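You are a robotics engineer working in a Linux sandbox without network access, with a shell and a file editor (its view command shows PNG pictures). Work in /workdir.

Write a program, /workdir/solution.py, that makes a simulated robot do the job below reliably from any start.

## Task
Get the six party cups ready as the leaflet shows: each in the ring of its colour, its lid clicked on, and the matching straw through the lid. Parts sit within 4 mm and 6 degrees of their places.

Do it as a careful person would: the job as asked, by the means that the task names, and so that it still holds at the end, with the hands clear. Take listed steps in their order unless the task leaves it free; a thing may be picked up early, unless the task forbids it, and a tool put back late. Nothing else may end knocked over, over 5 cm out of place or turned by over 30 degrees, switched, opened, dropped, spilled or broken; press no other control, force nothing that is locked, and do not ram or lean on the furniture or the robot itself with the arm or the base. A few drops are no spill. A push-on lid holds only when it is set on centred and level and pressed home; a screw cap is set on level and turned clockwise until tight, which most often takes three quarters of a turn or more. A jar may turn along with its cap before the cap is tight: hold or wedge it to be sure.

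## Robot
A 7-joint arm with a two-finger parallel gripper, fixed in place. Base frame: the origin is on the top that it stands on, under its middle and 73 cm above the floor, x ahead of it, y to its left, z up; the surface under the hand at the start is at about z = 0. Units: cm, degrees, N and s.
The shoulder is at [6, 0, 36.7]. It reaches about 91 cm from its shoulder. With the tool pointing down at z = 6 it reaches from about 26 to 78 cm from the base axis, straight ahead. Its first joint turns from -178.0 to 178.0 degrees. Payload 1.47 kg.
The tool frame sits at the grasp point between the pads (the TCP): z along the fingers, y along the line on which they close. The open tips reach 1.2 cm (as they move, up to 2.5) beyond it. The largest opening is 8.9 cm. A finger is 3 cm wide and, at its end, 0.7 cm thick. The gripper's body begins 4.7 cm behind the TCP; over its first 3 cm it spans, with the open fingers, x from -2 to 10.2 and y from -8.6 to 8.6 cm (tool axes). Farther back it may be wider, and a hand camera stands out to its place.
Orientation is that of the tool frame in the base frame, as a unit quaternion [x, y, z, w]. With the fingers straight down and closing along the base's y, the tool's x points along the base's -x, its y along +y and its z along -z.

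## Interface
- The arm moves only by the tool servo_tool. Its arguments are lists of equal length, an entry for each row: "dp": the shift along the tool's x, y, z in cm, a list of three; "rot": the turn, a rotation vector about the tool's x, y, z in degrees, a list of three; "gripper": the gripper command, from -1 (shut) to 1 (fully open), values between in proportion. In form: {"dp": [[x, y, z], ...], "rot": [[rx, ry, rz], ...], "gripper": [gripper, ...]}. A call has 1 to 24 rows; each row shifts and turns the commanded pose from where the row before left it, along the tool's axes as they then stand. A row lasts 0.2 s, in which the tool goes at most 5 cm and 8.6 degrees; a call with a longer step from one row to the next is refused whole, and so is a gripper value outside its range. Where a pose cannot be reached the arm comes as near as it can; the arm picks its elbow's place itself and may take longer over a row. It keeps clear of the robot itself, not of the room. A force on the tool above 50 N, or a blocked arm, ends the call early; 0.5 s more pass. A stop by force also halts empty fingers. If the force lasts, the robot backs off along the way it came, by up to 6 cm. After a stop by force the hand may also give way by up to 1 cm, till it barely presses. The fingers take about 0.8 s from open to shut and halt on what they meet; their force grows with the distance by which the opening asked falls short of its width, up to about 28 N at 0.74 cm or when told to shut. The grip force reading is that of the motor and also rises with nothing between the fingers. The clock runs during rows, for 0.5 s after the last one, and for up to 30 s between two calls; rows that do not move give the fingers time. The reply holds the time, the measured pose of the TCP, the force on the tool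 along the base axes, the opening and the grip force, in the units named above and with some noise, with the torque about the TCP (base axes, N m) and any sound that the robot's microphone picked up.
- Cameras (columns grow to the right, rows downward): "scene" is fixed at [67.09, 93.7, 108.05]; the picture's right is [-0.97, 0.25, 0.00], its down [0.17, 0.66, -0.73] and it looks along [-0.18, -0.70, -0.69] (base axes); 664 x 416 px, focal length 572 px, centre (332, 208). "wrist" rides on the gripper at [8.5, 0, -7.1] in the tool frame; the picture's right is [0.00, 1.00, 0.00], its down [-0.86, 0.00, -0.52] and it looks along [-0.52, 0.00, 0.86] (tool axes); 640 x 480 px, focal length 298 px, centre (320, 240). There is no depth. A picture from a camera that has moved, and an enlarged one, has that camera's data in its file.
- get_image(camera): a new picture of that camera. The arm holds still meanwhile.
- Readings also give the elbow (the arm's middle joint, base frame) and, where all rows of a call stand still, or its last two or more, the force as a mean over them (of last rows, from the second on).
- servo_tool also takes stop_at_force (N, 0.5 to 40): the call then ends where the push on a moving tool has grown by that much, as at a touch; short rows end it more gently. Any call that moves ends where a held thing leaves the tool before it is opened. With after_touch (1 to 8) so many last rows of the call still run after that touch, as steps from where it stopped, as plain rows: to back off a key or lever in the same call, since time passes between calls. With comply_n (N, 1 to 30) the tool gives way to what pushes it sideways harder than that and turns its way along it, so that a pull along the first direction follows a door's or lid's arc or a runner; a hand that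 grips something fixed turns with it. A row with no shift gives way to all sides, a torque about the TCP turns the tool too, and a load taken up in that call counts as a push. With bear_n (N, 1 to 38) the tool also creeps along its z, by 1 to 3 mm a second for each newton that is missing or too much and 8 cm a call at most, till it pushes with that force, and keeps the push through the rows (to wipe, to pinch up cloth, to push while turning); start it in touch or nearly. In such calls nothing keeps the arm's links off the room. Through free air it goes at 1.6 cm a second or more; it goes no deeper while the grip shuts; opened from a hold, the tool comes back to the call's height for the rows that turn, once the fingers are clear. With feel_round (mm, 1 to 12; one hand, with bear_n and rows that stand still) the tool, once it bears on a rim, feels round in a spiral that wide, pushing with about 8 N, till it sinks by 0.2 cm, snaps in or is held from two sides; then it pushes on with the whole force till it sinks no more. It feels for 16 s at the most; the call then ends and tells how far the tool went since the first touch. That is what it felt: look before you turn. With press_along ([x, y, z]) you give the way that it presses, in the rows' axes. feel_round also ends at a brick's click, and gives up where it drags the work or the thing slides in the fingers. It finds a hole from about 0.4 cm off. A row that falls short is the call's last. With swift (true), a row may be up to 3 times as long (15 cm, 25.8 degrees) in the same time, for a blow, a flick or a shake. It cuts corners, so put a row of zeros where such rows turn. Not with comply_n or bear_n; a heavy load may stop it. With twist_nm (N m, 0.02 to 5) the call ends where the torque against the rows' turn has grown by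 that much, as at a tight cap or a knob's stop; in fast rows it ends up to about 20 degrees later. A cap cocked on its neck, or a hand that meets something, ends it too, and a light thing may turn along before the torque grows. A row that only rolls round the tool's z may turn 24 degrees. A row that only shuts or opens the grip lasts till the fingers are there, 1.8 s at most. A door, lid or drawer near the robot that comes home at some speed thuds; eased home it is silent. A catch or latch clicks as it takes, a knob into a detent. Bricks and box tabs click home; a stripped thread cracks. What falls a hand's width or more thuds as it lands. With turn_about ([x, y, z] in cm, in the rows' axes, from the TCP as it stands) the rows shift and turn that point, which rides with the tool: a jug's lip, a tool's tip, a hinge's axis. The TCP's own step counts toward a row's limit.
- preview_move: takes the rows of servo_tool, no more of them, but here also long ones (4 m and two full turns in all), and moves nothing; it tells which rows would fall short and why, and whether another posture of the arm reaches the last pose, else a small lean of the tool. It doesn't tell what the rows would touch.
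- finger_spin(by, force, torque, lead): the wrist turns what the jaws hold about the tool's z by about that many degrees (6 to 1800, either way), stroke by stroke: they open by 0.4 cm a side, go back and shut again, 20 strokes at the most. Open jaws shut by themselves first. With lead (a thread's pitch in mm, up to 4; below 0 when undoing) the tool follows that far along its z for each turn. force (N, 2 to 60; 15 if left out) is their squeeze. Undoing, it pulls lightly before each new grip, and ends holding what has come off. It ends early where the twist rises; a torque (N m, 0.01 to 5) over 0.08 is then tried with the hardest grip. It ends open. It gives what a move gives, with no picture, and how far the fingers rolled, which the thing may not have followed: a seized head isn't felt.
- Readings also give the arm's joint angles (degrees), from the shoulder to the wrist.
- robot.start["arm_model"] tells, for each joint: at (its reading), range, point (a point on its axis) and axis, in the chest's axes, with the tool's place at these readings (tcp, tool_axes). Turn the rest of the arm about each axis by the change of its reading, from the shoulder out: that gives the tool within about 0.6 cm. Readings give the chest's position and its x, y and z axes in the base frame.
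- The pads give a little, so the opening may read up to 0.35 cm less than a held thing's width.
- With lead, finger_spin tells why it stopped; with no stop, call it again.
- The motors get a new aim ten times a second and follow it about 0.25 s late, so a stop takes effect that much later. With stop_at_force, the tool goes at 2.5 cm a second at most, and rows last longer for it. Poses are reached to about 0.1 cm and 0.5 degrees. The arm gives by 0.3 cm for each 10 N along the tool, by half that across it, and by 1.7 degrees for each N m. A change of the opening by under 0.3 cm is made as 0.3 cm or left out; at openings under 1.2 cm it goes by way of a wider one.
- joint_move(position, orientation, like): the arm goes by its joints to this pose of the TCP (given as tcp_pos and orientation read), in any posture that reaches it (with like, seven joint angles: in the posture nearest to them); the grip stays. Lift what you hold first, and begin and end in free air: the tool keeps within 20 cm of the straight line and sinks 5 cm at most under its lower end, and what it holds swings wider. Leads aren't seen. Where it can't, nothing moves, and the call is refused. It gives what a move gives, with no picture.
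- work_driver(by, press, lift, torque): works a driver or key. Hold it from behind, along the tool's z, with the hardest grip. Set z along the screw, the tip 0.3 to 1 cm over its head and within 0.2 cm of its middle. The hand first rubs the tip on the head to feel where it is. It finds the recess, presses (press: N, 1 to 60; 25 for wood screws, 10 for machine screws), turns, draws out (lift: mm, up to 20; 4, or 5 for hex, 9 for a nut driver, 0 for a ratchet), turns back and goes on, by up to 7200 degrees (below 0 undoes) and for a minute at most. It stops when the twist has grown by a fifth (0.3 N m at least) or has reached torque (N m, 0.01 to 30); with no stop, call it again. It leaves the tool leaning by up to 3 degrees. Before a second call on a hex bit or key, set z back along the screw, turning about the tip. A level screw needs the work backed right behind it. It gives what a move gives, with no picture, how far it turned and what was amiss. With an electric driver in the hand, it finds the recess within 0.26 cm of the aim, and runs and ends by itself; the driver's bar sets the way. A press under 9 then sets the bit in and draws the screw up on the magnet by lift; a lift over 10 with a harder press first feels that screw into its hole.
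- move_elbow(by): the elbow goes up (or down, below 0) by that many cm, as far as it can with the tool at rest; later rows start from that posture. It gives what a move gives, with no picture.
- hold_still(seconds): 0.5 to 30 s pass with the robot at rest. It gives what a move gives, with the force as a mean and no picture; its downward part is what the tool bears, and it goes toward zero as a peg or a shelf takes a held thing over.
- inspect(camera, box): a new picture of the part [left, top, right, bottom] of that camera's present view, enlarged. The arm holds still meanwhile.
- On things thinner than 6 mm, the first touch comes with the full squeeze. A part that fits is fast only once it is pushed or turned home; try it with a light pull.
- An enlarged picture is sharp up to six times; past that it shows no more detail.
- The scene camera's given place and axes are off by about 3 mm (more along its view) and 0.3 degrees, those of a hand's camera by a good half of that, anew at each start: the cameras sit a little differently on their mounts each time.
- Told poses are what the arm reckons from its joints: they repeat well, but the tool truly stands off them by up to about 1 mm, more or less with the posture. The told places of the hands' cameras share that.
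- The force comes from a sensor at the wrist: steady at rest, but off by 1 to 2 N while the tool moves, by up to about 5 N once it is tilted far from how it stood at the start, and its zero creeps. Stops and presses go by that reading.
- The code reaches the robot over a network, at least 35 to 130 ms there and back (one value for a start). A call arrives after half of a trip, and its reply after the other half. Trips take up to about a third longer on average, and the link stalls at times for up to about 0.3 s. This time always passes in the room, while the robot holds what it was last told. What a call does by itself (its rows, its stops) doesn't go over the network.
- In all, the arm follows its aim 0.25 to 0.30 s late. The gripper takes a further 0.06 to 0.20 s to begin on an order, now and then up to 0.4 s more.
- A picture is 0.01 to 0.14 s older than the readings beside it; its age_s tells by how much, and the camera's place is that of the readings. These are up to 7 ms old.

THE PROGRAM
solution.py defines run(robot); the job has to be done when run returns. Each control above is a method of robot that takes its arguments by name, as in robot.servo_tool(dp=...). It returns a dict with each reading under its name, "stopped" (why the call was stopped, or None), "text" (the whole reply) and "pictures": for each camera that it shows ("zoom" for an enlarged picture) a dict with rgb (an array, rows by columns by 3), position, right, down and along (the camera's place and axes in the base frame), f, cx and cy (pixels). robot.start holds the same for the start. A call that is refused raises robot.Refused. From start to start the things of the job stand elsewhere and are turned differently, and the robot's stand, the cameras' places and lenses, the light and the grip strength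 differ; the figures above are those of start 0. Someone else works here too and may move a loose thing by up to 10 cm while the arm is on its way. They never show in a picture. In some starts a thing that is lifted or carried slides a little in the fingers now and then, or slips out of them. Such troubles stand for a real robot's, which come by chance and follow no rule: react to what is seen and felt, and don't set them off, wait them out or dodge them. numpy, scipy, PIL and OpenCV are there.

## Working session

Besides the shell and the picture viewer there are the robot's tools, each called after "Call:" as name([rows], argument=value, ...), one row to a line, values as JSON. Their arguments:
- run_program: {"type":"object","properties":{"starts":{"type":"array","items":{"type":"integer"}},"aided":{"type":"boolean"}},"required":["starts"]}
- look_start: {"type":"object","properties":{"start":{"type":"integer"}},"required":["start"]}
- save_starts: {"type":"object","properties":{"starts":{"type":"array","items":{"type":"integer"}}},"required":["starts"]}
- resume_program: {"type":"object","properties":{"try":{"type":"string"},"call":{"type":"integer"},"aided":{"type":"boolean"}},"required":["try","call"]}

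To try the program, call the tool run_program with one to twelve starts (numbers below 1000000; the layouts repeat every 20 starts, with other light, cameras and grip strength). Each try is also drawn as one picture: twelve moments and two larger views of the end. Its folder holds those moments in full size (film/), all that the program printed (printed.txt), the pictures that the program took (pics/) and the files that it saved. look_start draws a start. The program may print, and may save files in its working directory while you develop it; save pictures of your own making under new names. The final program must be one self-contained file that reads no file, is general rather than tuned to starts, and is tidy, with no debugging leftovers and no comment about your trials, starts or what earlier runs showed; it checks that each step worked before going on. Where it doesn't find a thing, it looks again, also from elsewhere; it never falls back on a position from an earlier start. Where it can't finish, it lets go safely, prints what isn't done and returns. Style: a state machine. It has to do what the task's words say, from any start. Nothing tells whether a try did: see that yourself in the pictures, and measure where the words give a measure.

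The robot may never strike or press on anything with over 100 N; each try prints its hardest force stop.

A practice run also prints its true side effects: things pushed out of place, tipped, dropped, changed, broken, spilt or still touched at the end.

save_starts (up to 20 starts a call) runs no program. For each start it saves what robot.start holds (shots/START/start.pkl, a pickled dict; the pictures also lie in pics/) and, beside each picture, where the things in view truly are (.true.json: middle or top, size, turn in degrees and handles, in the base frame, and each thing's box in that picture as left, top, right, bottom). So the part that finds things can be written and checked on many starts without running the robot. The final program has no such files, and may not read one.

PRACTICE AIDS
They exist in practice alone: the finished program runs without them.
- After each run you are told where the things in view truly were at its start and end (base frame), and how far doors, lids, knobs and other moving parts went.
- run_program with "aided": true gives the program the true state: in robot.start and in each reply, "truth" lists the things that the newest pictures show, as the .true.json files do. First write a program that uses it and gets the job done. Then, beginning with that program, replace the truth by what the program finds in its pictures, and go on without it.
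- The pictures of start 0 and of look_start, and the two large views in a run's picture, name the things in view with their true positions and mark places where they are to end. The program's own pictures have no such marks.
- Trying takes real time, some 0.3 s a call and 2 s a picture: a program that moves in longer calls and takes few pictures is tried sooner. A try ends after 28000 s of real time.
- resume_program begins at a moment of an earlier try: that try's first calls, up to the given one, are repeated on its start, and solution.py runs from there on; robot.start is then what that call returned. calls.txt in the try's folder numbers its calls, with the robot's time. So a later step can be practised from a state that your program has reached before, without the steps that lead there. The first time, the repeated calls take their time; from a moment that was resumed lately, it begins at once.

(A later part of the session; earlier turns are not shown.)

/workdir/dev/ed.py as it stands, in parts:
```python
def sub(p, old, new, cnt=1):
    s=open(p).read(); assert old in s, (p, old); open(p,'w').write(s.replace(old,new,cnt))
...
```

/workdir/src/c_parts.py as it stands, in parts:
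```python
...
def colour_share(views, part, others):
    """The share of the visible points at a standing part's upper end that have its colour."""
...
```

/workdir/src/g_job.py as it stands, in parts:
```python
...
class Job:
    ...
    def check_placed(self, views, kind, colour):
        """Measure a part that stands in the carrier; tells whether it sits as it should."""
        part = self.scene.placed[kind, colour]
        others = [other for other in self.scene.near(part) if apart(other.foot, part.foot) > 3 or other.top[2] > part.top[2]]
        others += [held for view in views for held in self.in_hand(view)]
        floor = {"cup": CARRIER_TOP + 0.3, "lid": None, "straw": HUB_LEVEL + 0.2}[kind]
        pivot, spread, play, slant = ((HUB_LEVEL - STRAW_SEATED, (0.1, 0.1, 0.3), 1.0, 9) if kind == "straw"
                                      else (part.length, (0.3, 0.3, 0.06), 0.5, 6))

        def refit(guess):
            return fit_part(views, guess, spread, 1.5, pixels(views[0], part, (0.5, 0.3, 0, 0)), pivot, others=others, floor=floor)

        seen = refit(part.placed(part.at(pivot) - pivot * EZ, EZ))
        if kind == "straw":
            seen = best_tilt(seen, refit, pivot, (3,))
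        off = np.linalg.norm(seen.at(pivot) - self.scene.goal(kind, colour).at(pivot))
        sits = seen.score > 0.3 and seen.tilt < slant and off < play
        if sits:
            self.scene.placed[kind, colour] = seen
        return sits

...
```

```bash
cd /workdir; cat src/c_parts.py
```

```text
# ---------------------------------------------------------------- cups, lids and straws

def cone_edges(view, part, low, high, count, colour, contrast, pale=0.0):
    """Edges of a cone between two (height, radius) pairs: the two sides, then per end its outline
    and the arc that crosses the cone itself."""
    (h0, r0), (h1, r1) = low, high
    slope = (r1 - r0) / (h1 - h0)
    eye = view.eye.p - part.foot
    eye_height = eye @ part.axis
    toward = eye - eye_height * part.axis
    cosine = (r0 + slope * (eye_height - h0)) / max(np.linalg.norm(toward), 1e-6)
    toward = unit(toward)
    sideways = np.cross(part.axis, toward)
    shares = np.linspace(0.06, 0.94, 17)
    edges = []
    for side in (1, -1):
        c = np.clip(cosine, -1, 1)
        radial = c * toward + side * np.sqrt(1 - c * c) * sideways
        points = part.at(h0 + shares * (h1 - h0)) + np.outer(r0 + shares * (r1 - r0), radial)
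        every = np.ones((len(points), 1))
        edges.append(Edge(points, every * (part.axis + slope * radial), every * radial,
                          np.full(len(points), abs(cosine) < 0.97), colour, True, contrast, pale))
    for (height, radius), end in ((low, -1), (high, 1)):
        points, along, radial = circle(part.at(height), part.axis, radius, count)
        front = radial @ toward > cosine
        faced = end * (eye_height - height) > 0
        off = radial if faced else np.tile(end * part.axis, (count, 1))
        edges.append(Edge(points, along, off, front != faced, colour, True, contrast, pale))
        edges.append(Edge(points, along, radial, front & faced, colour, False, contrast, pale))
    return edges


def cup_edges(view, cup):
    """A cup's outline, its mouth, and as much of its floor as shows through the mouth."""
    height = (view.eye.p - cup.foot) @ cup.axis
    from_above = unit(view.eye.p - cup.top) @ cup.axis > 0.1
    edges = cone_edges(view, cup, (0, CUP_FOOT), (CUP_HEIGHT, CUP_RIM), 48, cup.colour, 0.06, 0.7)
    points, along, radial = circle(cup.top, cup.axis, CUP_RIM - CUP_WALL, 48)
    edges[-1] = Edge(points, along, -radial, np.full(48, from_above), cup.colour, False, 0.06)
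    edges[-2].shown &= view.scale(cup.top) > 20 or not from_above
    points, along, radial = circle(cup.at(CUP_FLOOR[1]), cup.axis, CUP_FLOOR[0], 36)
    at_mouth = points + (view.eye.p - points) * (CUP_HEIGHT - CUP_FLOOR[1]) / max(height - CUP_FLOOR[1], 1.0)
    shown = from_above & (np.linalg.norm(at_mouth - cup.top, axis=1) < CUP_RIM - CUP_WALL - 0.12)
    return edges + [Edge(points, along, radial, shown, None, False, 0.06)]


def lid_edges(view, lid):
    """The circles of a lid's profile, each where a face that ends there is turned to the camera, and those of its hollow."""
    def passing(points, heights):
        """How far from the lid's axis the lines of sight to points pass these heights."""
        sight = view.eye.p - points
        rise = sight @ lid.axis
        way = (np.array(heights)[:, None] - (points - lid.foot) @ lid.axis) / np.where(np.abs(rise) < 1e-6, 1e-6, rise)
        return np.where(way > 0, np.linalg.norm(np.cross(points + way[..., None] * sight - lid.foot, lid.axis), axis=2), np.inf)

    normals = unit(np.diff(LID_PROFILE, axis=0)[:, ::-1] * [1, -1])
    edges = []
    for index, (radius, height) in list(enumerate(LID_PROFILE))[1:]:
        points, along, radial = circle(lid.at(height), lid.axis, radius, 48 if radius > HUB_RADIUS else 20)
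        sight = unit(view.eye.p - points)
        facing = np.c_[np.sum(sight * radial, 1), sight @ lid.axis] @ normals[index - 1:index + 1].T
        shown = (facing.min(1) if (radius, height) == (HUB_RADIUS, LID_DISC) else facing.max(1)) > 0.12
        if radius > HUB_RADIUS:
            shown &= passing(points, np.linspace(LID_DISC + 0.01, LID_HEIGHT, 5)).min(0) > HUB_RADIUS + 0.15
        else:
            shown &= (passing(points, (0, LID_DISC - 0.01)).min(0) > LID_RADIUS + 0.1) & ((radius > 1) | (sight @ lid.axis > 0.12))
        if HUB_RADIUS > radius > 0.6 and view.scale(lid.top) < 14:
            shown[:] = False
        edges.append(Edge(points, along, radial, shown, None, False, 0.03 if radius > HUB_RADIUS else 0.02))
    for radius, height in LID_HOLLOW:
        points, along, radial = circle(lid.at(height), lid.axis, radius, 36)
        edges.append(Edge(points, along, radial, passing(points, (0,))[0] < CUP_RIM - 0.1, None, False, 0.04, rising=radius < 1))
    return edges


def straw_edges(view, straw, swell):
    """A straw's outline and its dark mouths. It may look wider than it is by swell."""
    edges = cone_edges(view, straw, (0, STRAW_RADIUS + swell), (STRAW_LENGTH, STRAW_RADIUS + swell), 8, straw.colour, 0.06, 0.4)[:2]
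    ends = cone_edges(view, straw, (0, STRAW_RADIUS), (STRAW_LENGTH, STRAW_RADIUS), 64, straw.colour, 0.06, 0.35)
    for centre, out, outline in ((straw.foot, -straw.axis, ends[2]), (straw.top, straw.axis, ends[4])):
        sight = unit(view.eye.p - centre)
        points, along, radial = circle(centre, straw.axis, STRAW_BORE, 64)
        lengthwise = np.abs(radial @ unit(sight - (sight @ out) * out)) > 0.6
        outline.shown &= lengthwise & (sight @ out < 0.3)
        edges += [outline, Edge(points[::2], along[::2], radial[::2], lengthwise[::2] & (sight @ out >= 0.3), None, False, 0.04, rising=True)]
    return edges


def part_edges(view, part, swell=0.0):
    if part.kind == "straw":
        return straw_edges(view, part, swell)
    return cup_edges(view, part) if part.kind == "cup" else lid_edges(view, part)


def part_hull(part):
    low, high, length = {"cup": (CUP_FOOT, CUP_RIM, CUP_HEIGHT), "lid": (LID_RADIUS, LID_RADIUS, LID_DISC),
                         "straw": (STRAW_RADIUS, STRAW_RADIUS, STRAW_LENGTH)}[part.kind]
    return np.vstack([circle(part.foot, part.axis, low, 24)[0], circle(part.at(length), part.axis, high, 24)[0]])


def fit_part(views, guess, spread, tilt, spans, pivot=None, frame=np.eye(3), others=(), floor=None):
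    """Refine a part's pose.

    Its point at the height pivot may shift by about spread along the frame's axes, and its axis may
    swing by about tilt. Other parts may hide it, and so does all that lies under the height floor.
    """
    pivot = guess.length / 2 if pivot is None else pivot
    swings = np.array(across(guess.axis))

    def at(x):
        axis = unit(guess.axis + np.radians(x[3:5]) @ swings)
        return guess.placed(guess.at(pivot) + frame @ x[:3] - pivot * axis, axis)

    def shape(x, view):
        return part_edges(view, at(x), *x[5:])

    def visible(x, view):
        edges = shape(x, view)
        for edge in edges:
            if floor is not None:
                edge.shown = edge.shown & (edge.points[:, 2] > floor)
            if others:
                edge.shown = edge.shown & ~hidden_by(view, edge.points, others)
        return edges

    straw = guess.kind == "straw"
    spreads = np.r_[np.broadcast_to(spread, 3), tilt, tilt, [0.1] * straw]
    x, score = fit_edges(views, shape, 0 * spreads, spreads, spans, visible, enough=0.1 if straw and floor else 0.25)
    part = at(x)
    part.score = score
    return part


def pixels(view, part, spans):
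    """Search spans given in cm, as pixels at a part."""
    return np.maximum(np.array(spans) * view.scale(part.middle), 2)


def straw_shade(view, straw, points):
    """How surely the picture has a straw's colour at points along its line, taken over its width."""
    sideways = unit(np.cross(straw.axis, view.eye.p - straw.middle))
    rgb = sample(view.rgb, view.project(points[:, None] + np.outer(np.linspace(-0.22, 0.22, 11), sideways))).mean(1)
    return shade_of(cv2.cvtColor(cv2.blur(rgb[None], (3, 1)), cv2.COLOR_RGB2HSV)[0], straw.colour, 1.3, 20)


def ends_agree(view, straw):
    """How well a straw's colour runs up to its two ends and no farther, from -1 to 1."""
    total, steps = 0.0, np.arange(0.15, 0.9, 0.05)
    for centre, out in ((straw.foot, -straw.axis), (straw.top, straw.axis)):
        sight = unit(view.eye.p - centre)
        way, rim = unit(out - (out @ sight) * sight), STRAW_RADIUS * (out @ sight)
        inside, beyond = (straw_shade(view, straw, centre + np.outer(each, way)) for each in (-rim - steps, abs(rim) + steps))
        total += (inside.mean() - beyond.mean()) / 2
    return total


def upper_end(view, held):
    """The height along a held straw's axis up to which its colour runs in the picture."""
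    straw, heights = held.carried_by(view.tool), STRAW_LENGTH + np.arange(-1.8, 2.8, 0.05)
    return heights[np.cumsum(straw_shade(view, straw, straw.at(heights)) - 0.4).argmax()]


def swings(part, point, axes, angles):
    return [part.swung(point, angle * axis) for axis in axes for angle in angles]


def slides(part, ways, lengths):
    return [part.placed(part.foot + length * way, part.axis) for way in ways for length in lengths]


def better(best, refit, starts, margin=0.06, merit=lambda part: part.score):
    """A fit, or one from another start if that is clearly better."""
    rival = max(map(refit, starts), key=merit)
    return max(refit(rival), rival, key=merit) if merit(rival) > merit(best) + margin else best


def best_tilt(best, refit, height, angles):
    """Tip a fit about its point at this height for as long as that makes it better."""
    for _ in range(3):
        axes = circle(np.zeros(3), best.axis, 1.0, 7)[0]
        best, before = better(best, refit, swings(best, best.at(height), axes, angles)), best
        if best is before:
            break
    return best


def fit_held(view, guess):
    """How a part sits in the fingers, where it may have swung or slid."""
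    tool, straw = view.tool, guess.kind == "straw"
    pivot = float(np.clip((tool.to_base(1.2 * EZ) - guess.foot) @ guess.axis, 0, guess.length))
    spread, tilt, spans = ((0.15, 0.1, 0.3), 3, (0.35, 0.2, 0, 0)) if straw else ((0.4, 0.15, 0.4), 4, (0.6, 0.35, 0.2, 0, 0))

    def refit(part):
        return fit_part([view], part, spread, tilt, pixels(view, part, spans), pivot, tool.R)

    def merit(part):
        return part.score + 0.6 * ends_agree(view, part)

    best, closing = refit(guess), tool.R[:, 1]
    if straw:
        best = better(best, refit, swings(guess, guess.top, [closing], np.arange(-30, 31, 2.5)), 0.15, merit)
        sight, lengths = unit(view.eye.p - best.foot), np.arange(-1.2, 3.7, 0.4)
        feet = best.foot + np.outer(lengths, sight) / max(sight @ best.axis, 0.5)
        return better(best, refit, [best.placed(foot, top - foot) for foot, top in zip(feet, best.at(STRAW_LENGTH + lengths))], 0.15, merit)
    best = better(best, refit, swings(guess, guess.at(pivot), [closing], (-30, -20, -10, 10, 20, 30)))
    best = better(best, refit, slides(best, (best.axis, unit(np.cross(best.axis, closing))), (-1.6, -0.8, 0.8, 1.6)))
    return best_tilt(best, refit, pivot, (7, 14))


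def peaks(response, least, spacing, most):
    """Indices of the highest separate peaks of a map."""
    size = 2 * int(spacing) + 1
    top = (response >= cv2.dilate(response, np.ones((size, size), np.uint8))) & (response > least)
    return sorted(zip(*np.nonzero(top)), key=lambda index: -response[index])[:most]


def distinct(parts, spacing):
    """The best of each group of fits that lie at one place."""
    kept = []
    for part in sorted(parts, key=lambda part: -part.score):
        if all(np.linalg.norm(part.middle - other.middle) > spacing for other in kept):
            kept.append(part)
    return kept


def colour_fill(view, part):
    """The share of a part's visible outline that has its colour."""
    inside = view.outline([part_hull(part)]) * view.free
    for colour in COLOURS:
        if colour != part.colour:
            inside = inside * (1 - view.shade(colour))
    return float((inside * view.shade(part.colour)).sum() / max(inside.sum(), 1))


def colour_share(views, part, others):
    """The share of the visible points at a standing part's upper end that have its colour."""
    if part.kind == "straw":
        points = part.at(STRAW_LENGTH - np.linspace(0.4, 4.4, 16))
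        shades = [straw_shade(view, part, points) for view in views]
    else:
        points = circle(part.top if part.kind == "cup" else part.at(LID_DISC), part.axis, 2.3, 16)[0]
        shades = [sample(view.shade(part.colour or "grey"), view.project(points)) for view in views]
    shown = np.array([view.sees(points) & ~hidden_by(view, points, others) for view in views])
    return float((shades * shown).sum() / max(shown.sum(), 1))


def blobs(view, colour, thickness, ignore=None):
    """The middle and the area of each patch of a colour that is thicker than this, in pixels."""
    mask = np.uint8(view.shade(colour) * view.free > 0.5)
    if ignore is not None:
        mask &= 1 - ignore
    mask = cv2.morphologyEx(mask, cv2.MORPH_CLOSE, disc_kernel(0.15 * view.f / view.eye.p[2]))
    mask = cv2.morphologyEx(mask, cv2.MORPH_OPEN, disc_kernel(thickness / 2))
    moments = [cv2.moments(cv2.convexHull(c)) for c in cv2.findContours(mask, cv2.RETR_EXTERNAL, cv2.CHAIN_APPROX_SIMPLE)[0]]
    return [(np.array([m["m10"], m["m01"]]) / m["m00"] + 0.5, m["m00"]) for m in moments if m["m00"] > 60]


def detect_cups(view, colour, ignore=None):
    """Cups of a colour that stand on the table."""
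    cups = []
    for centroid, area in blobs(view, colour, 0.7 * view.f / view.eye.p[2], ignore):
        middle = view.on_level(centroid, 5.6)
        if reach(middle) < 105 and 12 < area / view.scale(middle) ** 2 < 90:
            guess = Part("cup", colour, np.r_[middle[:2], 0.5], EZ)
            cup = fit_part([view], guess, (1.5, 1.5, 0.15), 8, pixels(view, guess, (1.3, 0.8, 0.4, 0.2, 0)))
            cup.score *= float(ramp(colour_fill(view, cup), 0.4, 0.75))
            cups.append(cup)
    return cups


def lid_response(view, grid, step):
    """How much the picture looks like a white disc with a dark hole at each point of a level grid."""
    white = np.log(cv2.GaussianBlur(view.rgb.min(2), (0, 0), 0.8) + 0.02)
    uv = view.project(grid)
    free = sample(view.free, uv)
    level = sample(white, uv) * free

    def mean(inner, outer):
        kernel = annulus(inner, outer, step)
        return convolve(level, kernel) / np.maximum(convolve(free, kernel), 0.05)

    disc = mean(2.0, 2.9)
    hole = sample(white, view.project(grid + (LID_HEIGHT - LID_DISC - 0.15) * EZ))
    hole = cv2.erode(hole, np.ones((3, 3), np.uint8))
    grey = convolve(sample(view.shade("grey"), uv), annulus(0, 2.8, step))
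    return (np.clip(disc - mean(3.3, 4.0), 0, 0.6) * np.clip(disc - hole + 0.1, 0, 0.6) * ramp(grey, 0.5, 0.8)
            * (convolve(free, annulus(0, 3.4, step)) > 0.75)).astype(np.float32)


def detect_lids(view, centre, half, foot=MAT_TOP, others=(), most=9):
    """Lids that lie right side up at about this height, in a square round a point."""
    step = 0.3
    grid = level_grid(centre, half + 4, step, foot + LID_DISC)
    lids = []
    for index in peaks(lid_response(view, grid, step), 0.03, 2 / step, most):
        guess = Part("lid", None, np.r_[grid[index][:2], foot], EZ)
        if unit(view.eye.p - guess.foot)[2] > 0.6:
            lids.append(fit_part([view], guess, (0.6, 0.6, 0.1), 4, pixels(view, guess, (0.45, 0.3, 0, 0)), others=others))
    return lids


def straw_response(views, colour, grid, foot=MAT_TOP, floor=RACK_TOP):
    """How much the pictures look as if a straw of this colour stood at each point of a level grid."""
    top = foot + STRAW_LENGTH
    probes = [(z, 1.0) for z in np.linspace(floor + 0.4, top - 0.2, 10)] + [(top + 1.6, -0.7), (floor - 1.8, -0.7)]
    hits, seen = 0, 0
    for view in views:
        thin = cv2.dilate(view.streaks(colour, 1.6 * view.f / max(view.eye.p[2] - top, 10)), disc_kernel(1))
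        for z, weight in probes:
            uv = view.project(grid + z * EZ)
            free = sample(view.free, uv)
            hits = hits + weight * free * sample(thin, uv)
            seen = seen + max(weight, 0) * free
    return cv2.GaussianBlur((hits / (seen + 3)).astype(np.float32), (0, 0), 0.7)


def search_rack(views, centre, half, step=0.35):
    """The row of six straws: the rack's pose, with its yaw leading away from the robot, and the straws."""
    grid = level_grid(centre, half, step, 0.0)
    responses = np.array([straw_response(views, colour, grid) for colour in COLOURS])
    places = (np.arange(6) - 2.5) * RACK_PITCH
    anyone = cv2.dilate(responses.max(0), disc_kernel(1))
    rack = Fixture(np.asarray(centre[:2], float), 0.0)
    for yaw in range(0, 180, 2):
        total = sum(shifted(anyone, place * heading(yaw + 90) / step) for place in places) / 6
        peak = np.unravel_index(total.argmax(), total.shape)
        if total[peak] > rack.score:
            rack = Fixture(grid[peak][:2], yaw if heading(yaw) @ (grid[peak] - SHOULDER) > 0 else yaw - 180, total[peak])
    masks = [np.linalg.norm(grid - rack.at(0, place, 0), axis=2) < 1.2 for place in places]
    merits = np.array([[(response * mask).max() for mask in masks] for response in responses])
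    straws = []
    for row, column in zip(*linear_sum_assignment(-merits)):
        peak = np.unravel_index((responses[row] * masks[column] + 1e-3 * masks[column]).argmax(), anyone.shape)
        straws.append(Part("straw", COLOURS[row], grid[peak] + MAT_TOP * EZ, EZ, float(merits[row, column])))
    return rack, straws


# ---------------------------------------------------------------- parts that lie anyhow

def on_table(point):
    return reach(point) < 100 and -1.0 < point[2] < 20


def fit_anyhow(views, guesses, others):
    """The best of some guesses at a part, fitted to those pictures that show it."""
    fits = []
    for guess in guesses:
        showing = [view for view in views if view.sees(part_hull(guess)).mean() > 0.5]
        if len(showing) > 1:
            near = [other for other in others if apart(other.middle, guess.middle) < 16]
            rough = fit_part(showing, guess, 1.0, 12, pixels(showing[0], guess, (1.2, 0.8, 0.5, 0.3)), others=near)
            fits.append(fit_part(showing, rough, 0.5, 6, pixels(showing[0], guess, (0.4, 0.25, 0, 0)), others=near))
            if guess.colour:
                fits[-1].score *= float(ramp(np.median([colour_fill(view, fits[-1]) for view in showing]), 0.3, 0.65))
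    return [max(fits, key=lambda part: part.score)] if fits else []


def find_cups(views, colour, others):
    """Cups of a colour in any pose, from where the lines of sight to its patches cross."""
    sights = [(view, unit(view.ray(centroid))) for view in views
              for centroid, _ in blobs(view, colour, 1.6 * view.f / view.eye.p[2])]
    crossings = []
    for (one, a), (other, b) in combinations(sights, 2):
        if one is not other and angle_between(a, b) > 8:
            s, t = np.linalg.lstsq(np.c_[a, -b], other.eye.p - one.eye.p, rcond=None)[0]
            ends = np.array([one.eye.p + s * a, other.eye.p + t * b])
            miss = np.linalg.norm(ends[0] - ends[1])
            if miss < 2.5 and on_table(ends.mean(0)):
                crossings.append(Part("cup", colour, ends.mean(0) - CUP_HEIGHT / 2 * EZ, EZ, -miss))
    axes = np.array([EZ, -EZ] + [np.cos(rise) * heading(yaw) + np.sin(rise) * EZ
                                 for rise in (-0.5, 0.08, 0.6, 1.1) for yaw in range(0, 360, 15)])
    cups = []
    for crossing in distinct(crossings, 1.5)[:8]:
        guesses = [crossing.placed(crossing.middle - CUP_HEIGHT / 2 * axis, axis) for axis in axes]
        hulls = crossing.middle + 0.9 * (np.array([part_hull(guess) for guess in guesses]) - crossing.middle)
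        cover = sum(sample(view.shade(colour), view.project(hulls)).mean(1) for view in views)
        best = [guesses[index] for index in np.argsort(-cover)[:2]]
        cups += fit_anyhow(views, best + [best[0].flipped(), crossing], others)
    return cups


def find_straws(views, colour, others):
    """Straws of a colour in any pose, from where the planes of sight to its streaks cross."""
    streaks = {view: view.streaks(colour, 2.2 * view.f / view.eye.p[2]) * view.free for view in views}
    planes = []
    for view, streak in streaks.items():
        count, labels, stats, _ = cv2.connectedComponentsWithStats(np.uint8(streak > 0.4))
        for label in 1 + np.argsort(-stats[1:, cv2.CC_STAT_AREA])[:5]:
            line = cv2.fitLine(np.float32(np.argwhere(labels == label)[:, ::-1] + 0.5), cv2.DIST_WELSCH, 3, 0.01, 0.01).ravel()
            planes.append((view, unit(np.cross(view.ray(line[2:]), view.ray(line[2:] + 20 * line[:2])))))
    ticks, window = np.arange(-60, 60, 0.25), np.ones(int(4 * STRAW_LENGTH))
    guesses = []
    for (one, a), (other, b) in combinations(planes, 2):
        axis = np.cross(a, b)
        if one is not other and np.linalg.norm(axis) > 0.15:
            axis = unit(axis) * np.sign(axis[2])
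            point = np.linalg.solve([a, b, axis], [a @ one.eye.p, b @ other.eye.p, axis @ one.on_level(one.centre, 0)])
            cover = sum(sample(streak, view.project(point + np.outer(ticks, axis))) for view, streak in streaks.items())
            sums = np.convolve(cover, window, "valid")
            guesses.append(Part("straw", colour, point + ticks[sums.argmax()] * axis, axis, sums.max()))
    guesses = distinct([guess for guess in guesses if on_table(guess.foot) and on_table(guess.middle)], 1.0)[:3]
    return [straw for guess in guesses for straw in fit_anyhow(views, [guess], others)]


def find_lids(views, centre, half, others):
    """Lids on the table, on the carrier or on its cups, either side up, apart from the known ones."""
    known = [other for other in others if other.kind == "lid"]
    hubs = [circle(lid.at(LID_DISC), lid.axis, HUB_RADIUS, 12)[0] for lid in known]
    unknown = [np.float32(1 - view.outline(hubs)) for view in views]
    guesses = []
    for foot in (MAT_TOP, 3.0, CARRIER_TOP, 8.2, RIM_LEVEL, RIM_LEVEL + 2):
        grid = level_grid(centre, half, 0.4, foot + LID_DISC)
        responses = np.sort([lid_response(view, grid, 0.4) * sample(mask, view.project(grid)) for view, mask in zip(views, unknown)], 0)
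        response = cv2.dilate(responses[-1], disc_kernel(1)) * cv2.dilate(responses[-2], disc_kernel(1))
        response = cv2.GaussianBlur(np.sqrt(response), (0, 0), 1)
        guesses += [Part("lid", None, grid[index] - LID_DISC * EZ, EZ, response[index]) for index in peaks(response, 0.01, 5, 12)]
    return [lid for guess in distinct(guesses, 2.0)[:8] for lid in fit_anyhow(views, [guess, guess.flipped()], others)
            if all(np.linalg.norm(lid.foot - other.foot) > 1.5 for other in known)]


# ---------------------------------------------------------------- the leaflet

def leaflet_edge(leaflet, count):
    """The border of the leaflet, a white sheet whose foot is at its centre and that leans toward its yaw."""
    slope = np.radians(LEAFLET_SLOPE)
    way, up = heading(leaflet.yaw + 90), np.cos(slope) * heading(leaflet.yaw) + np.sin(slope) * EZ
    middle = leaflet.at(0, 0, MAT_TOP) + LEAFLET_HEIGHT / 2 * up
    shares = np.linspace(-0.46, 0.46, count)[:, None]
    sides = [(middle + side * depth / 2 * off + shares * length * along, along + 0 * shares, side * off + 0 * shares)
             for along, length, off, depth in ((way, LEAFLET_WIDTH, up, LEAFLET_HEIGHT), (up, LEAFLET_HEIGHT, way, LEAFLET_WIDTH))
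             for side in (1, -1)]
    return Edge(*(np.vstack(column) for column in zip(*sides)), np.ones(4 * count, bool), "grey", False, 0.04)


def search_leaflet(views, rack):
    """The leaflet stands at the back of the table, about in line with the rack."""
    behind, aside = np.meshgrid(np.arange(-4, 24, 0.8), np.arange(-60, 60, 0.8))
    grid = rack.at(behind[..., None], aside[..., None], 0)
    whites = [np.log(cv2.GaussianBlur(view.rgb.min(2), (0, 0), 1.0) + 0.02) for view in views]
    best = Fixture(rack.centre, rack.yaw)
    for yaw in rack.yaw + np.arange(-12, 13, 2):
        border = leaflet_edge(Fixture(np.zeros(2), yaw), 7)
        total, seen = 0, 0
        for view, white in zip(views, whites):
            inner, outer = (view.project(grid[:, :, None] + border.points + side * border.off) for side in (-0.6, 0.6))
            free = sample(view.free, inner) * sample(view.free, outer)
            step = np.clip(sample(white, inner) - sample(white, outer), -0.3, 0.3) * sample(view.shade("grey"), inner)
            total, seen = total + (free * step).sum(2), seen + free.sum(2)
        response = total / (seen + 30)
        peak = np.unravel_index(response.argmax(), response.shape)
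        if response[peak] > best.score:
            best = Fixture(grid[peak][:2], yaw, response[peak])
    x, score = fit_edges(views, lambda x, view: [leaflet_edge(Fixture(x[:2], x[2]), 24)],
                         np.r_[best.centre, best.yaw], (1, 1, 3), (8, 5, 3), pixel=1.0)
    return Fixture(x[:2], x[2], score)
```

```bash
cd /workdir; cat src/e_scene.py src/f_hand.py
```

```text
# ---------------------------------------------------------------- what is known of the table

# The tilts at which a part may be let go, and how far above the table. A slanted lid tips flat.
RESTS = {"cup": ((0, 0), (86, 0), (180, 0)), "straw": ((90, 0), (55, 0)),
         "lid": ((0, 0), (40, 0), (58, 0), (58, 1.5), (58, 3), (180, 0))}


class Scene:
    """The fixtures, the loose parts, and the parts that have been put in the carrier."""

    def __init__(self):
        self.carrier = self.rack = self.leaflet = None
        self.loose, self.lost, self.doubted, self.homes = [], [], [], []
        self.placed = {}

    def map(self, views):
        """Find the fixtures and the parts as they stand at the start."""
        self.carrier = fit_carrier(views, search_carrier(views, (35, 0), 50))
        self.rack, straws = search_rack(views, (25, -30), 50)
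        self.leaflet = search_leaflet(views, self.rack)
        lids = distinct([lid for view in views for lid in detect_lids(view, self.rack.centre, 35) if lid.score > 0.72], 4)
        cups = []
        for colour in COLOURS:
            found = [cup for view in views for cup in detect_cups(view, colour, self.backdrop(view)) if cup.score > 0.3]
            cups += distinct(found, 3)[:1]
        self.loose = cups + lids[:6] + straws

    def find(self, wanted, views, centre, half):
        """The likeliest sighting of a part that is not among the known ones, if there is any."""
        if wanted.kind == "lid":
            found = find_lids(views, centre, half, self.parts())
        elif wanted.kind == "cup":
            found = find_cups(views, wanted.colour, self.parts())
        else:
            found = find_straws(views, wanted.colour, self.parts()) + fit_anyhow(views, [wanted], self.parts())
            racked = [fit_part(views, wanted.placed(hole.foot, EZ), 0.3, 1.5, (5, 3, 2), others=self.near(hole), floor=RACK_TOP + 0.6)
                      for hole in self.free_holes() if any(view.sees(hole.top) for view in views)]
            found = [straw for straw in racked if straw.score > 0.55] or found
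        found = [part for part in found if part.score > CONVINCING[part.kind] and on_table(part.middle)
                 and min(solid.distance(part.middle) for solid in self.solids()) > -0.8]
        return max(found, key=lambda part: part.score - 0.15 * self.doubts(part), default=None)

    def doubt(self, part):
        """Take a part as lost that could not be seen or grasped where it was thought to be."""
        self.doubted.append(part)
        self.lose(part)

    def doubts(self, part):
        return sum(other.name == part.name and apart(other.middle, part.middle) < 2 for other in self.doubted)

    def lose(self, part):
        self.loose = [other for other in self.loose if other is not part]
        self.lost.append(part)

    def likely_place(self, wanted):
        places = [home.foot for home in self.homes if home.kind == wanted.kind]
        return wanted.placed(np.mean(places, 0), EZ) if places else wanted

    def free_holes(self):
        """The places in the rack that are empty now."""
        return [home for home in self.homes if home.kind == "straw" and all(apart(other.middle, home.foot) > 2 for other in self.loose)]

    def free_spots(self):
        """Points with much room round them, within the area in which the set was laid out."""
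        area = cv2.convexHull(np.float32([home.foot[:2] for home in self.homes] + [self.carrier.centre[:2]]))
        points = level_grid(self.carrier.centre, 60, 2.0, 2.0).reshape(-1, 3)
        inside = np.array([cv2.pointPolygonTest(area, (x, y), True) for x, y, _ in points])
        room = np.min([solid.distance(points) for solid in self.solids() if solid is not TABLE], 0)
        merit = np.minimum(np.minimum(room, inside + 9), 13) - np.array([abs(reach(point) - 45) for point in points]) / 10
        spots = []
        for index in np.argsort(-merit):
            if len(spots) < 4 and inside[index] > -2 and room[index] > 4 and all(apart(points[index], spot) > 6 for spot in spots):
                spots.append(points[index])
        return spots

    def resting_places(self, part):
        """Poses in which a part may be let go, the handiest first."""
        places, spots, solids = [], self.free_spots(), [solid for solid in self.solids() if solid is not TABLE]
        for tilt, drop in RESTS[part.kind]:
            for spot in spots:
                for yaw in (180, 120, -120, 60, -60, 0) if tilt % 180 else (0,):
                    axis = turn(tilt * heading(bearing(spot) + yaw + 90)) @ EZ
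                    place = part.placed(spot - part.length / 2 * axis, axis)
                    points = np.vstack([part_hull(place), place.top])
                    if min(solid.distance(points).min() for solid in solids) > 1.5:
                        places.append(place.placed(place.foot + (MAT_TOP + drop - points[:, 2].min()) * EZ, axis))
        return places

    def near(self, part):
        return [other for other in self.parts() if other is not part and apart(other.middle, part.middle) < 17]

    def ready_for(self, kind, colour):
        return all((under, colour) in self.placed for under in KINDS[:KINDS.index(kind)])

    def goal(self, kind, colour):
        """Where a part belongs, given what already stands under it."""
        height = {"cup": CARRIER_FLOOR, "lid": LID_SEATED, "straw": STRAW_SEATED}[kind]
        under = self.placed.get(({"lid": "cup", "straw": "lid"}.get(kind), colour))
        centre = under.top if under else self.carrier.slot(colour)
        return Part(kind, None if kind == "lid" else colour, np.r_[centre[:2], height], EZ)

    def clear_rise(self, goal):
        """How far above its goal a part hangs while the place is looked at."""
        return STANDOFF if goal.fallen else {"cup": 10.5, "lid": 5.0, "straw": 17.0}[goal.kind]

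    def parts(self):
        return self.loose + list(self.placed.values())

    def move_carrier(self, carrier):
        """Take a new pose of the carrier, with all that stands in it."""
        old, new = (Pose(each.at(0, 0, 0), turn(each.yaw * EZ)) for each in (self.carrier, carrier))
        self.placed = {step: part.seen_from(old).carried_by(new) for step, part in self.placed.items()}
        self.carrier = carrier

    def backdrop(self, view):
        """A mask of the carrier's top, whose rings have the parts' colours."""
        x, y = CARRIER_HALF
        return view.outline([np.array([self.carrier.at(a, b, CARRIER_TOP) for a in (-x, x) for b in (-y, y)])])

    def furniture(self):
        """The leaflet, the wall behind it and the wall past the rack's far end."""
        if self.leaflet is None:
            return []
        leaflet, slope = self.leaflet, np.radians(LEAFLET_SLOPE)
        depth, height = LEAFLET_HEIGHT * np.cos(slope), LEAFLET_HEIGHT * np.sin(slope)
        sheet = Pose(leaflet.at(depth / 2 + 1, 0, height / 2), turn(leaflet.yaw * EZ) @ turn(-LEAFLET_SLOPE * EY))
        side = np.sign(heading(leaflet.yaw + 90)[:2] @ (self.rack.centre - leaflet.centre))
        return [Solid(sheet, (LEAFLET_HEIGHT / 2 + 0.8, LEAFLET_WIDTH / 2 + 0.5, 1.5)),
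                upright(leaflet.at(depth + 20, 0, 0), (20, 200, 200), leaflet.yaw),
                upright(self.rack.at(0, side * 55, 0), (200, 20, 200), self.rack.yaw)]

    def solids(self, without=()):
        solids = STAND + self.furniture() + [TABLE]
        if self.carrier:
            solids.append(upright(self.carrier.at(0, 0, 0), CARRIER_HALF + (CARRIER_TOP,), self.carrier.yaw))
        if self.rack:
            solids.append(upright(self.rack.at(0, 0, 0), (1.6, 14.0, RACK_TOP), self.rack.yaw))
        return solids + [solid for part in self.parts() if part not in without for solid in part_solids(part)]


# ---------------------------------------------------------------- the robot's controls

class Hand:
    """Moves, grips and looks, and keeps the latest readings."""

    def __init__(self, robot, arm):
        self.robot, self.arm = robot, arm
        self.camera = Camera()
        self.asked = self.width = FULL_GAP
        self.heard, self.dropped = "", False
        self.idle = np.zeros((2, 3))
        self.note(robot.start)
        eye = told_pose(robot.start["pictures"]["wrist"])
        self.behind_eye = Pose(eye.to_local(self.pose.p), eye.R.T @ self.pose.R)

    def note(self, reply):
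        self.pose = Pose(np.array(reply["tcp_pos"], float), Rotation.from_quat(reply["orientation"]).as_matrix())
        self.gap, self.squeeze, self.stopped = reply["finger_gap"], reply["gripper_force"], reply["stopped"]
        self.load, self.twist = np.array([reply.get("mean force", reply["wrist_force"]), reply["torque"]]) - self.idle
        self.dropped |= "left the tool" in (self.stopped or "")
        self.joints = np.array(reply["joint angles"], float)
        self.heard += " ".join(line for line in reply["text"].splitlines() if line.startswith("heard"))

    def rows(self, path, still):
        """The rows that lead from the present pose along a path and then stand still."""
        p, R = np.vstack([self.pose.p, path.p]), np.vstack([self.pose.R[None], path.R])
        back, rest = R[:-1].swapaxes(1, 2), np.zeros((still, 3))
        return {"dp": np.vstack([(back @ np.diff(p, axis=0)[..., None])[..., 0], rest]).tolist(),
                "rot": np.vstack([turn_of(back @ R[1:]), rest]).tolist(),
                "gripper": [2 * self.asked / FULL_GAP - 1] * (len(path.p) + still)}

    def servo(self, path, still=1, **options):
        self.note(self.robot.servo_tool(**self.rows(path, still), **options))

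    def follow(self, path):
        """Go along a path through free air, and keep the elbow up on the way."""
        for piece in np.array_split(np.arange(len(path.p)), -(-len(path.p) // 18)):
            if self.falls_short(path[piece]):
                self.raise_elbow(0.0)
                if self.falls_short(path[piece]):
                    raise Trouble("the arm cannot follow the route")
            self.servo(path[piece])
            if self.stopped:
                raise Trouble(f"the move was stopped: {self.stopped}")
            if np.linalg.norm(self.pose.p - path.p[piece[-1]]) > 1.0:
                raise Trouble("the arm fell short")
            self.raise_elbow(5.0)

    def falls_short(self, path):
        return "would fall short" in self.robot.preview_move(**self.rows(path, 0))

    def raise_elbow(self, slack):
        """Swing the elbow back up if it has drifted aside by more than slack."""
        best = self.arm.solve(self.pose[None])[1][0, 3]
        elbow = self.arm.forward(self.joints[None])[1][0, 3]
        if np.linalg.norm(elbow - best) > slack:
            self.note(self.robot.move_elbow(by=30))

    def glide(self, target, step=2.5):
        """Go straight to a pose nearby."""
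        path = straight(self.pose, target, step)
        for piece in np.array_split(np.arange(len(path.p)), -(-len(path.p) // 22)):
            self.servo(path[piece])
            if self.stopped:
                raise Trouble(f"the move was stopped: {self.stopped}")
        if np.linalg.norm(self.pose.p - target.p) > 0.8:
            raise Trouble("the arm fell short")

    def settle(self, target, point, tolerance):
        """Go to a pose and correct what is left over at this point of the tool."""
        self.glide(target)
        for _ in range(3):
            miss = target.to_base(point) - self.pose.to_base(point)
            if np.linalg.norm(miss) < tolerance:
                break
            self.glide(self.pose.moved(0.7 * miss))

    def feel(self, target, force, step=0.5):
        """Go straight toward a pose until something is touched; tells whether it was."""
        path = straight(self.pose, target, max(step, np.linalg.norm(target.p - self.pose.p) / 21))
        self.servo(path, stop_at_force=force)
        return bool(self.stopped)

    def touch_down(self, target):
        """Lower the fingers round a lying straw till their tips touch what it lies on."""
        self.glide(self.pose.moved((target.p[2] + 0.35 - self.pose.p[2]) * EZ))
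        self.grip(PINCH_START)
        self.feel(self.pose.moved(-0.7 * EZ), 2.5, 0.08)

    def nudge(self, shift):
        """Shift the arm's aim, also under load, and read the force at rest."""
        self.servo(self.pose.moved(shift)[None], still=3)

    def tare(self):
        """Take the force and the torque at rest as zero; tells by how much the force had changed."""
        self.nudge(np.zeros(3))
        change = float(np.linalg.norm(self.load))
        self.idle += [self.load, self.twist]
        self.load, self.twist = np.zeros((2, 3))
        return change

    def grip(self, gap):
        self.asked = gap
        self.servo(self.pose[None], still=0)

    def seize(self, width):
        """Close hard on a lid's hub, gently on a thin wall, and on a straw by small degrees till it is just felt.

        Tells whether the part seems to be held.
        """
        self.width, self.dropped = width, False
        if width > 2 * STRAW_RADIUS:
            self.grip(width - 0.55 if width > 2 * HUB_RADIUS else 0.0)
            return self.holds()
        for gap in PINCHES:
            self.grip(PINCH_START)
            self.grip(gap)
            if self.holds() and self.squeeze > 0.55 or gap == PINCHES[-1] and self.gap < width + 0.02:
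                return True
        return False

    def empty(self):
        """Whether the fingers surely hold nothing. A straw may be held too lightly to be felt."""
        return self.dropped or not -0.47 < self.gap - self.width < 0.2

    def holds(self):
        return self.squeeze > 0.35 and not self.empty()

    def twisted(self):
        """Whether the arm has strayed far from the posture that the routes are planned for."""
        return np.abs(self.arm.solve(self.pose[None])[0][0] - self.joints).max() > 45

    def swing_to(self, pose):
        """Go by the joints to a pose in free air, into the posture with the elbow up."""
        self.note(self.robot.joint_move(position=pose.p.tolist(), orientation=Rotation.from_matrix(pose.R).as_quat().tolist(),
                                        like=self.arm.solve(pose[None])[0][0].tolist()))

    def shoot(self):
        """A picture, with the tool's pose and the fingers' gap at that moment."""
        picture = self.robot.get_image(camera="wrist")["pictures"]["wrist"]
        eye = told_pose(picture)
        self.pose = Pose(eye.to_base(self.behind_eye.p), eye.R @ self.behind_eye.R)
        return picture, self.pose, self.gap

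    def look(self):
        return View(*self.shoot(), self.camera)
```

```bash
cd /workdir/dev; cat ed.py | head -30; cat > e90.py <<'EOF'
from ed import *
sub(G, "sits = seen.score > 0.3 and seen.tilt < slant and off < play", "sits = seen.score > 0.3 and seen.tilt < slant and off < play and colour_share(views, seen, others) > 0.35")
EOF
PYTHONPATH=. python3 e90.py; grep -n "sits =" ../src/g_job.py; cat tr.sh; cd ..; ls runs 2>/dev/null | tail -3; ls | head -50
```

```text
def sub(p, old, new, cnt=1):
    s=open(p).read(); assert old in s, (p, old); open(p,'w').write(s.replace(old,new,cnt))
def between(p, a, b, new):
    s=open(p).read(); i=s.index(a); j=s.index(b,i) if b else len(s); open(p,'w').write(s[:i]+new+s[j:])
A,B,C,D,E,F,G,Z=['/workdir/src/'+n for n in ('a_head.py','b_view.py','c_parts.py','d_plan.py','e_scene.py','f_hand.py','g_job.py','z_debug.py')]
269:        sits = seen.score > 0.3 and seen.tilt < slant and off < play and colour_share(views, seen, others) > 0.35
#!/bin/bash
# tr.sh RUN from to [width] [q]: compact trace
f=$(ls -d /workdir/runs/$1*)/trace.txt
q='s/ q\[[^]]*\]//'; [ -n "$5" ] && q=''
awk -v a=$2 -v b=$3 '{ if ($1 ~ /^#[0-9]+$/) n=substr($1,2)+0; if (n>=a && n<=b) print }' $f | sed "$q; s/ cpu.*//; s/servo //; s/ t[0-9]* p/ p/; s/  */ /g; s/the force on the tool changed by as much as was asked.*/force/; s/true tilt/tt/" | grep -v "picture$" | cut -c1-${4:-150}
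034_start249
034_start250
034_start251
__pycache__
build.sh
dev
pics
runs
shots
solution.py
src
src_w3
src_w5
src_w7
start0
view
```

```bash
cd /workdir; dev/tr.sh 034_start243 62 76 220; echo; dev/tr.sh 034_start244 41 55 220; echo; dev/tr.sh 034_start251 37 50 220
```

```text
 check_placed yellow cup [ 34.16 -12.92 2.14] tilt 1.7 s0.77 True
== choose ('cup', 'yellow')
== approach ('cup', 'orange')
 #64 n12 p[61.42 3.27 15.99] F[-0.1 0.1 -0.2] g7.28/0.1 
 locate orange cup [60.45 3.26 0.33] tilt 0.8 s0.78 True
 grasp orange cup lean -5 at 8.2 grounded False errand False cost 0.07
== take ('cup', 'orange')
 #66 n4 p[60.7 3.22 13.09] F[0.1 0.1 0.1] g7.28/0.1 
 #67 n2 p[60.7 3.34 13.02] F[-0.1 -0.1 0.2] g7.28/0.0 
 #68 n12 p[60.49 3.32 10. ] F[0.3 0. 0. ] g7.28/0.1 stopped in row 10: force
!! trouble the fingers met something at the orange cup
== recover ('cup', 'orange')
 #69 n5 p[60.92 3.44 16.06] F[ 0. -0.1 -0.2] g7.28/0.0 
== choose ('cup', 'orange')
== approach ('cup', 'orange')
 #71 n4 p[60.96 3.56 16. ] F[ 0.3 0.2 -0.1] g7.28/0.0 
 locate orange cup [60.01 11.31 0.38] tilt 0.6 s0.66 False
 grasp orange cup lean -5 at 8.2 grounded False errand False cost 0.11
== approach ('cup', 'orange')
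 #74 n8 p[60.26 11.89 16.05] F[-0.1 -0.1 -0.2] g7.28/0.1 
 locate orange cup [60.08 11.17 0.36] tilt 0.7 s0.54 True
 grasp orange cup lean -5 at 8.2 grounded False errand False cost 0.10
== take ('cup', 'orange')
 #76 n4 p[60.19 11.41 13.01] F[-0.1 0.3 -0.1] g7.28/0.0 

 #42 n16 p[27.33 20.57 20.46] F[0. 0.2 0.2] g7.30/0.2 
 #44 n16 p[13.88 35.69 15.84] F[-0.1 -0.1 0.3] g7.30/0.0 
 locate yellow cup [16.81 34.12 0.26] tilt 12.3 s0.83 True
 grasp yellow cup lean -10 at 8.2 grounded False errand False cost 0.12
== take ('cup', 'yellow')
 #46 n4 p[14.33 34.82 12.66] F[-0.1 0. 0.4] g7.30/0.2 
 #47 n11 p[14.69 34.49 10.44] F[0. 0.2 0.8] g7.33/0.3 stopped in row 7: force
!! trouble the fingers met something at the yellow cup
== recover ('cup', 'yellow')
 #48 n5 p[13.88 35.41 15.58] F[0. 0. 0.4] g7.30/0.0 
== choose ('cup', 'yellow')
== approach ('cup', 'yellow')
 #50 n2 p[14. 35.33 15.59] F[-0.1 0.2 -0.1] g7.30/0.1 
 locate yellow cup [ 8.31 37.7 -0.2 ] tilt 0.5 s0.88 False
 grasp yellow cup lean -10 at 8.2 grounded False errand False cost 0.15
== approach ('cup', 'yellow')
 #53 n6 p[ 8.81 38.91 15.34] F[0. 0.1 0.1] g7.30/0.2 
 locate yellow cup [ 8.33 37.68 -0.2 ] tilt 0.7 s0.80 True
 grasp yellow cup lean -10 at 8.2 grounded False errand False cost 0.18
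== take ('cup', 'yellow')
 #55 n4 p[ 8.59 38.38 12.45] F[-0.2 0.4 0.3] g7.30/0.1 

 #37 n14 p[42.9 0.6 24.81] F[0.2 0.1 0.1] g8.88/0.0 
 Fixture(centre=array([43.61, 2.06]), yaw=np.float64(-135.15809291252418), score=0.9014612127233435) Fixture(centre=array([ 32.75, -29.25]), yaw=-46, score=np.float32(0.66665244)) Fixture(centre=array([ 56.91, -13.03]), 
 yellow cup [62.88 11.65 0.5 ] tilt 0.2 s0.84 
 orange cup [69.83 6.99 0.48] tilt 0.4 s0.75 
 red cup [74.07 15.97 0.51] tilt 1.5 s0.73 
 purple cup [61.64 30.66 0.48] tilt 0.2 s0.67 
 blue cup [65.84 40.14 0.48] tilt 0.5 s0.66 
 green cup [50.77 24.51 0.48] tilt 0.2 s0.65 
 lid [24.09 -7.1 0.61] tilt 1.3 s0.96 
 lid [ 33.44 -15.52 0.6 ] tilt 1.1 s0.96 
 lid [ 20.98 -33.01 0.61] tilt 1.8 s0.94 
 lid [ 17.43 -13.72 0.6 ] tilt 2.4 s0.94 
 lid [ 24.41 -20.69 0.61] tilt 1.8 s0.93 
 lid [ 10.74 -20.31 0.6 ] tilt 3.4 s0.90 
 yellow straw [ 40.8 -21.55 0.6 ] tilt 0.0 s0.60 
 orange straw [ 25.05 -37.3 0.6 ] tilt 0.0 s0.71 
 red straw [ 34.5 -27.85 0.6 ] tilt 0.0 s0.57 
 purple straw [ 31.35 -30.65 0.6 ] tilt 0.0 s0.78 
 blue straw [ 37.65 -24.7 0.6 ] tilt 0.0 s0.63 
 green straw [ 28.2 -33.8 0.6] tilt 0.0 s0.74
== choose None
== approach ('cup', 'yellow')
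 #40 n19 p[63.52 11.67 16.12] F[0. 0.2 0.3] g7.28/0.0 
 locate yellow cup [62.6 11.62 0.32] tilt 0.8 s0.79 True
 grasp yellow cup lean -5 at 8.2 grounded False errand False cost 0.06
== take ('cup', 'yellow')
 #42 n4 p[62.91 11.77 13.04] F[0.3 0.3 0.2] g7.28/0.1 
 #43 n12 p[62.8 11.79 10.73] F[0.2 0.1 0. ] g7.28/0.1 stopped in row 9: force
!! trouble the fingers met something at the yellow cup
== recover ('cup', 'yellow')
 #44 n5 p[63.23 11.82 16.05] F[0.2 0.1 0.1] g7.28/0.0 
== choose ('cup', 'yellow')
== approach ('cup', 'yellow')
 #46 n6 p[63.11 11.65 16.06] F[0.2 0.3 0.2] g7.28/0.0 
 locate yellow cup [64.87 19.47 0.37] tilt 0.6 s0.70 False
 grasp yellow cup lean -5 at 8.2 grounded False errand False cost 0.09
== approach ('cup', 'yellow')
 #49 n9 p[65.33 19.93 15.99] F[0.1 0.1 0.2] g7.28/0.0 
 locate yellow cup [64.82 19.2 0.35] tilt 0.7 s0.70 True
 grasp yellow cup lean -5 at 8.2 grounded False errand False cost 0.11
== take ('cup', 'yellow')
```

```bash
cd /workdir; ls runs/034_start243 | head; ls runs/034_start243/pics | sed -n 1,60p | tr '\n' ' '; cat dev/t43.py; sed -n 60,75p runs/034_start243/calls.txt | cut -c1-200
```

```text
calls.txt
film
film.png
looks.pkl
pics
printed.txt
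solution.py
start.pkl
trace.txt
000_scene.json 000_scene.png 000_wrist.json 000_wrist.png 006_wrist.json 006_wrist.png 010_wrist.json 010_wrist.png 015_wrist.json 015_wrist.png 021_wrist.json 021_wrist.png 025_wrist.json 025_wrist.png 028_wrist.json 028_wrist.png 032_wrist.json 032_wrist.png 036_wrist.json 036_wrist.png 039_wrist.json 039_wrist.png 043_wrist.json 043_wrist.png 051_wrist.json 051_wrist.png 055_wrist.json 055_wrist.png 065_wrist.json 065_wrist.png 069_wrist.json 069_wrist.png 076_wrist.json 076_wrist.png 080_wrist.json 080_wrist.png 088_wrist.json 088_wrist.png 092_wrist.json 092_wrist.png 095_wrist.json 095_wrist.png 102_wrist.json 102_wrist.png 106_wrist.json 106_wrist.png 113_wrist.json 113_wrist.png 117_wrist.json 117_wrist.png 120_wrist.json 120_wrist.png 127_wrist.json 127_wrist.png 131_wrist.json 131_wrist.png 138_wrist.json 138_wrist.png 141_wrist.json 141_wrist.png from replay import *
import sys
L=looks(sys.argv[1]); want=[int(a) for a in sys.argv[2:]]
ims=[]
for n in want:
    l=min(L,key=lambda l:abs(l['n']-n)); im=np.ascontiguousarray(np.uint8(np.clip(view_of(l).rgb,0,1)**0.8*255)); cv2.putText(im,'%d %s'%(l['n'],l['state']),(5,18),0,0.6,(255,255,0),2)
    ims.append(cv2.resize(im,None,fx=0.75,fy=0.75,interpolation=cv2.INTER_AREA))
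sheet(ims,3 if len(ims)>4 else 2)
60 101.2 s servo_tool
61 102.9 s servo_tool
62 102.9 s get_image
63 103.5 s preview_move
64 106.5 s servo_tool
65 106.6 s get_image
66 108.7 s servo_tool
67 109.7 s servo_tool
68 112.3 s servo_tool
69 113.9 s servo_tool
70 114.4 s preview_move
71 115.9 s servo_tool
72 116.0 s get_image
73 117.2 s preview_move
74 119.5 s servo_tool
75 119.5 s get_image
```

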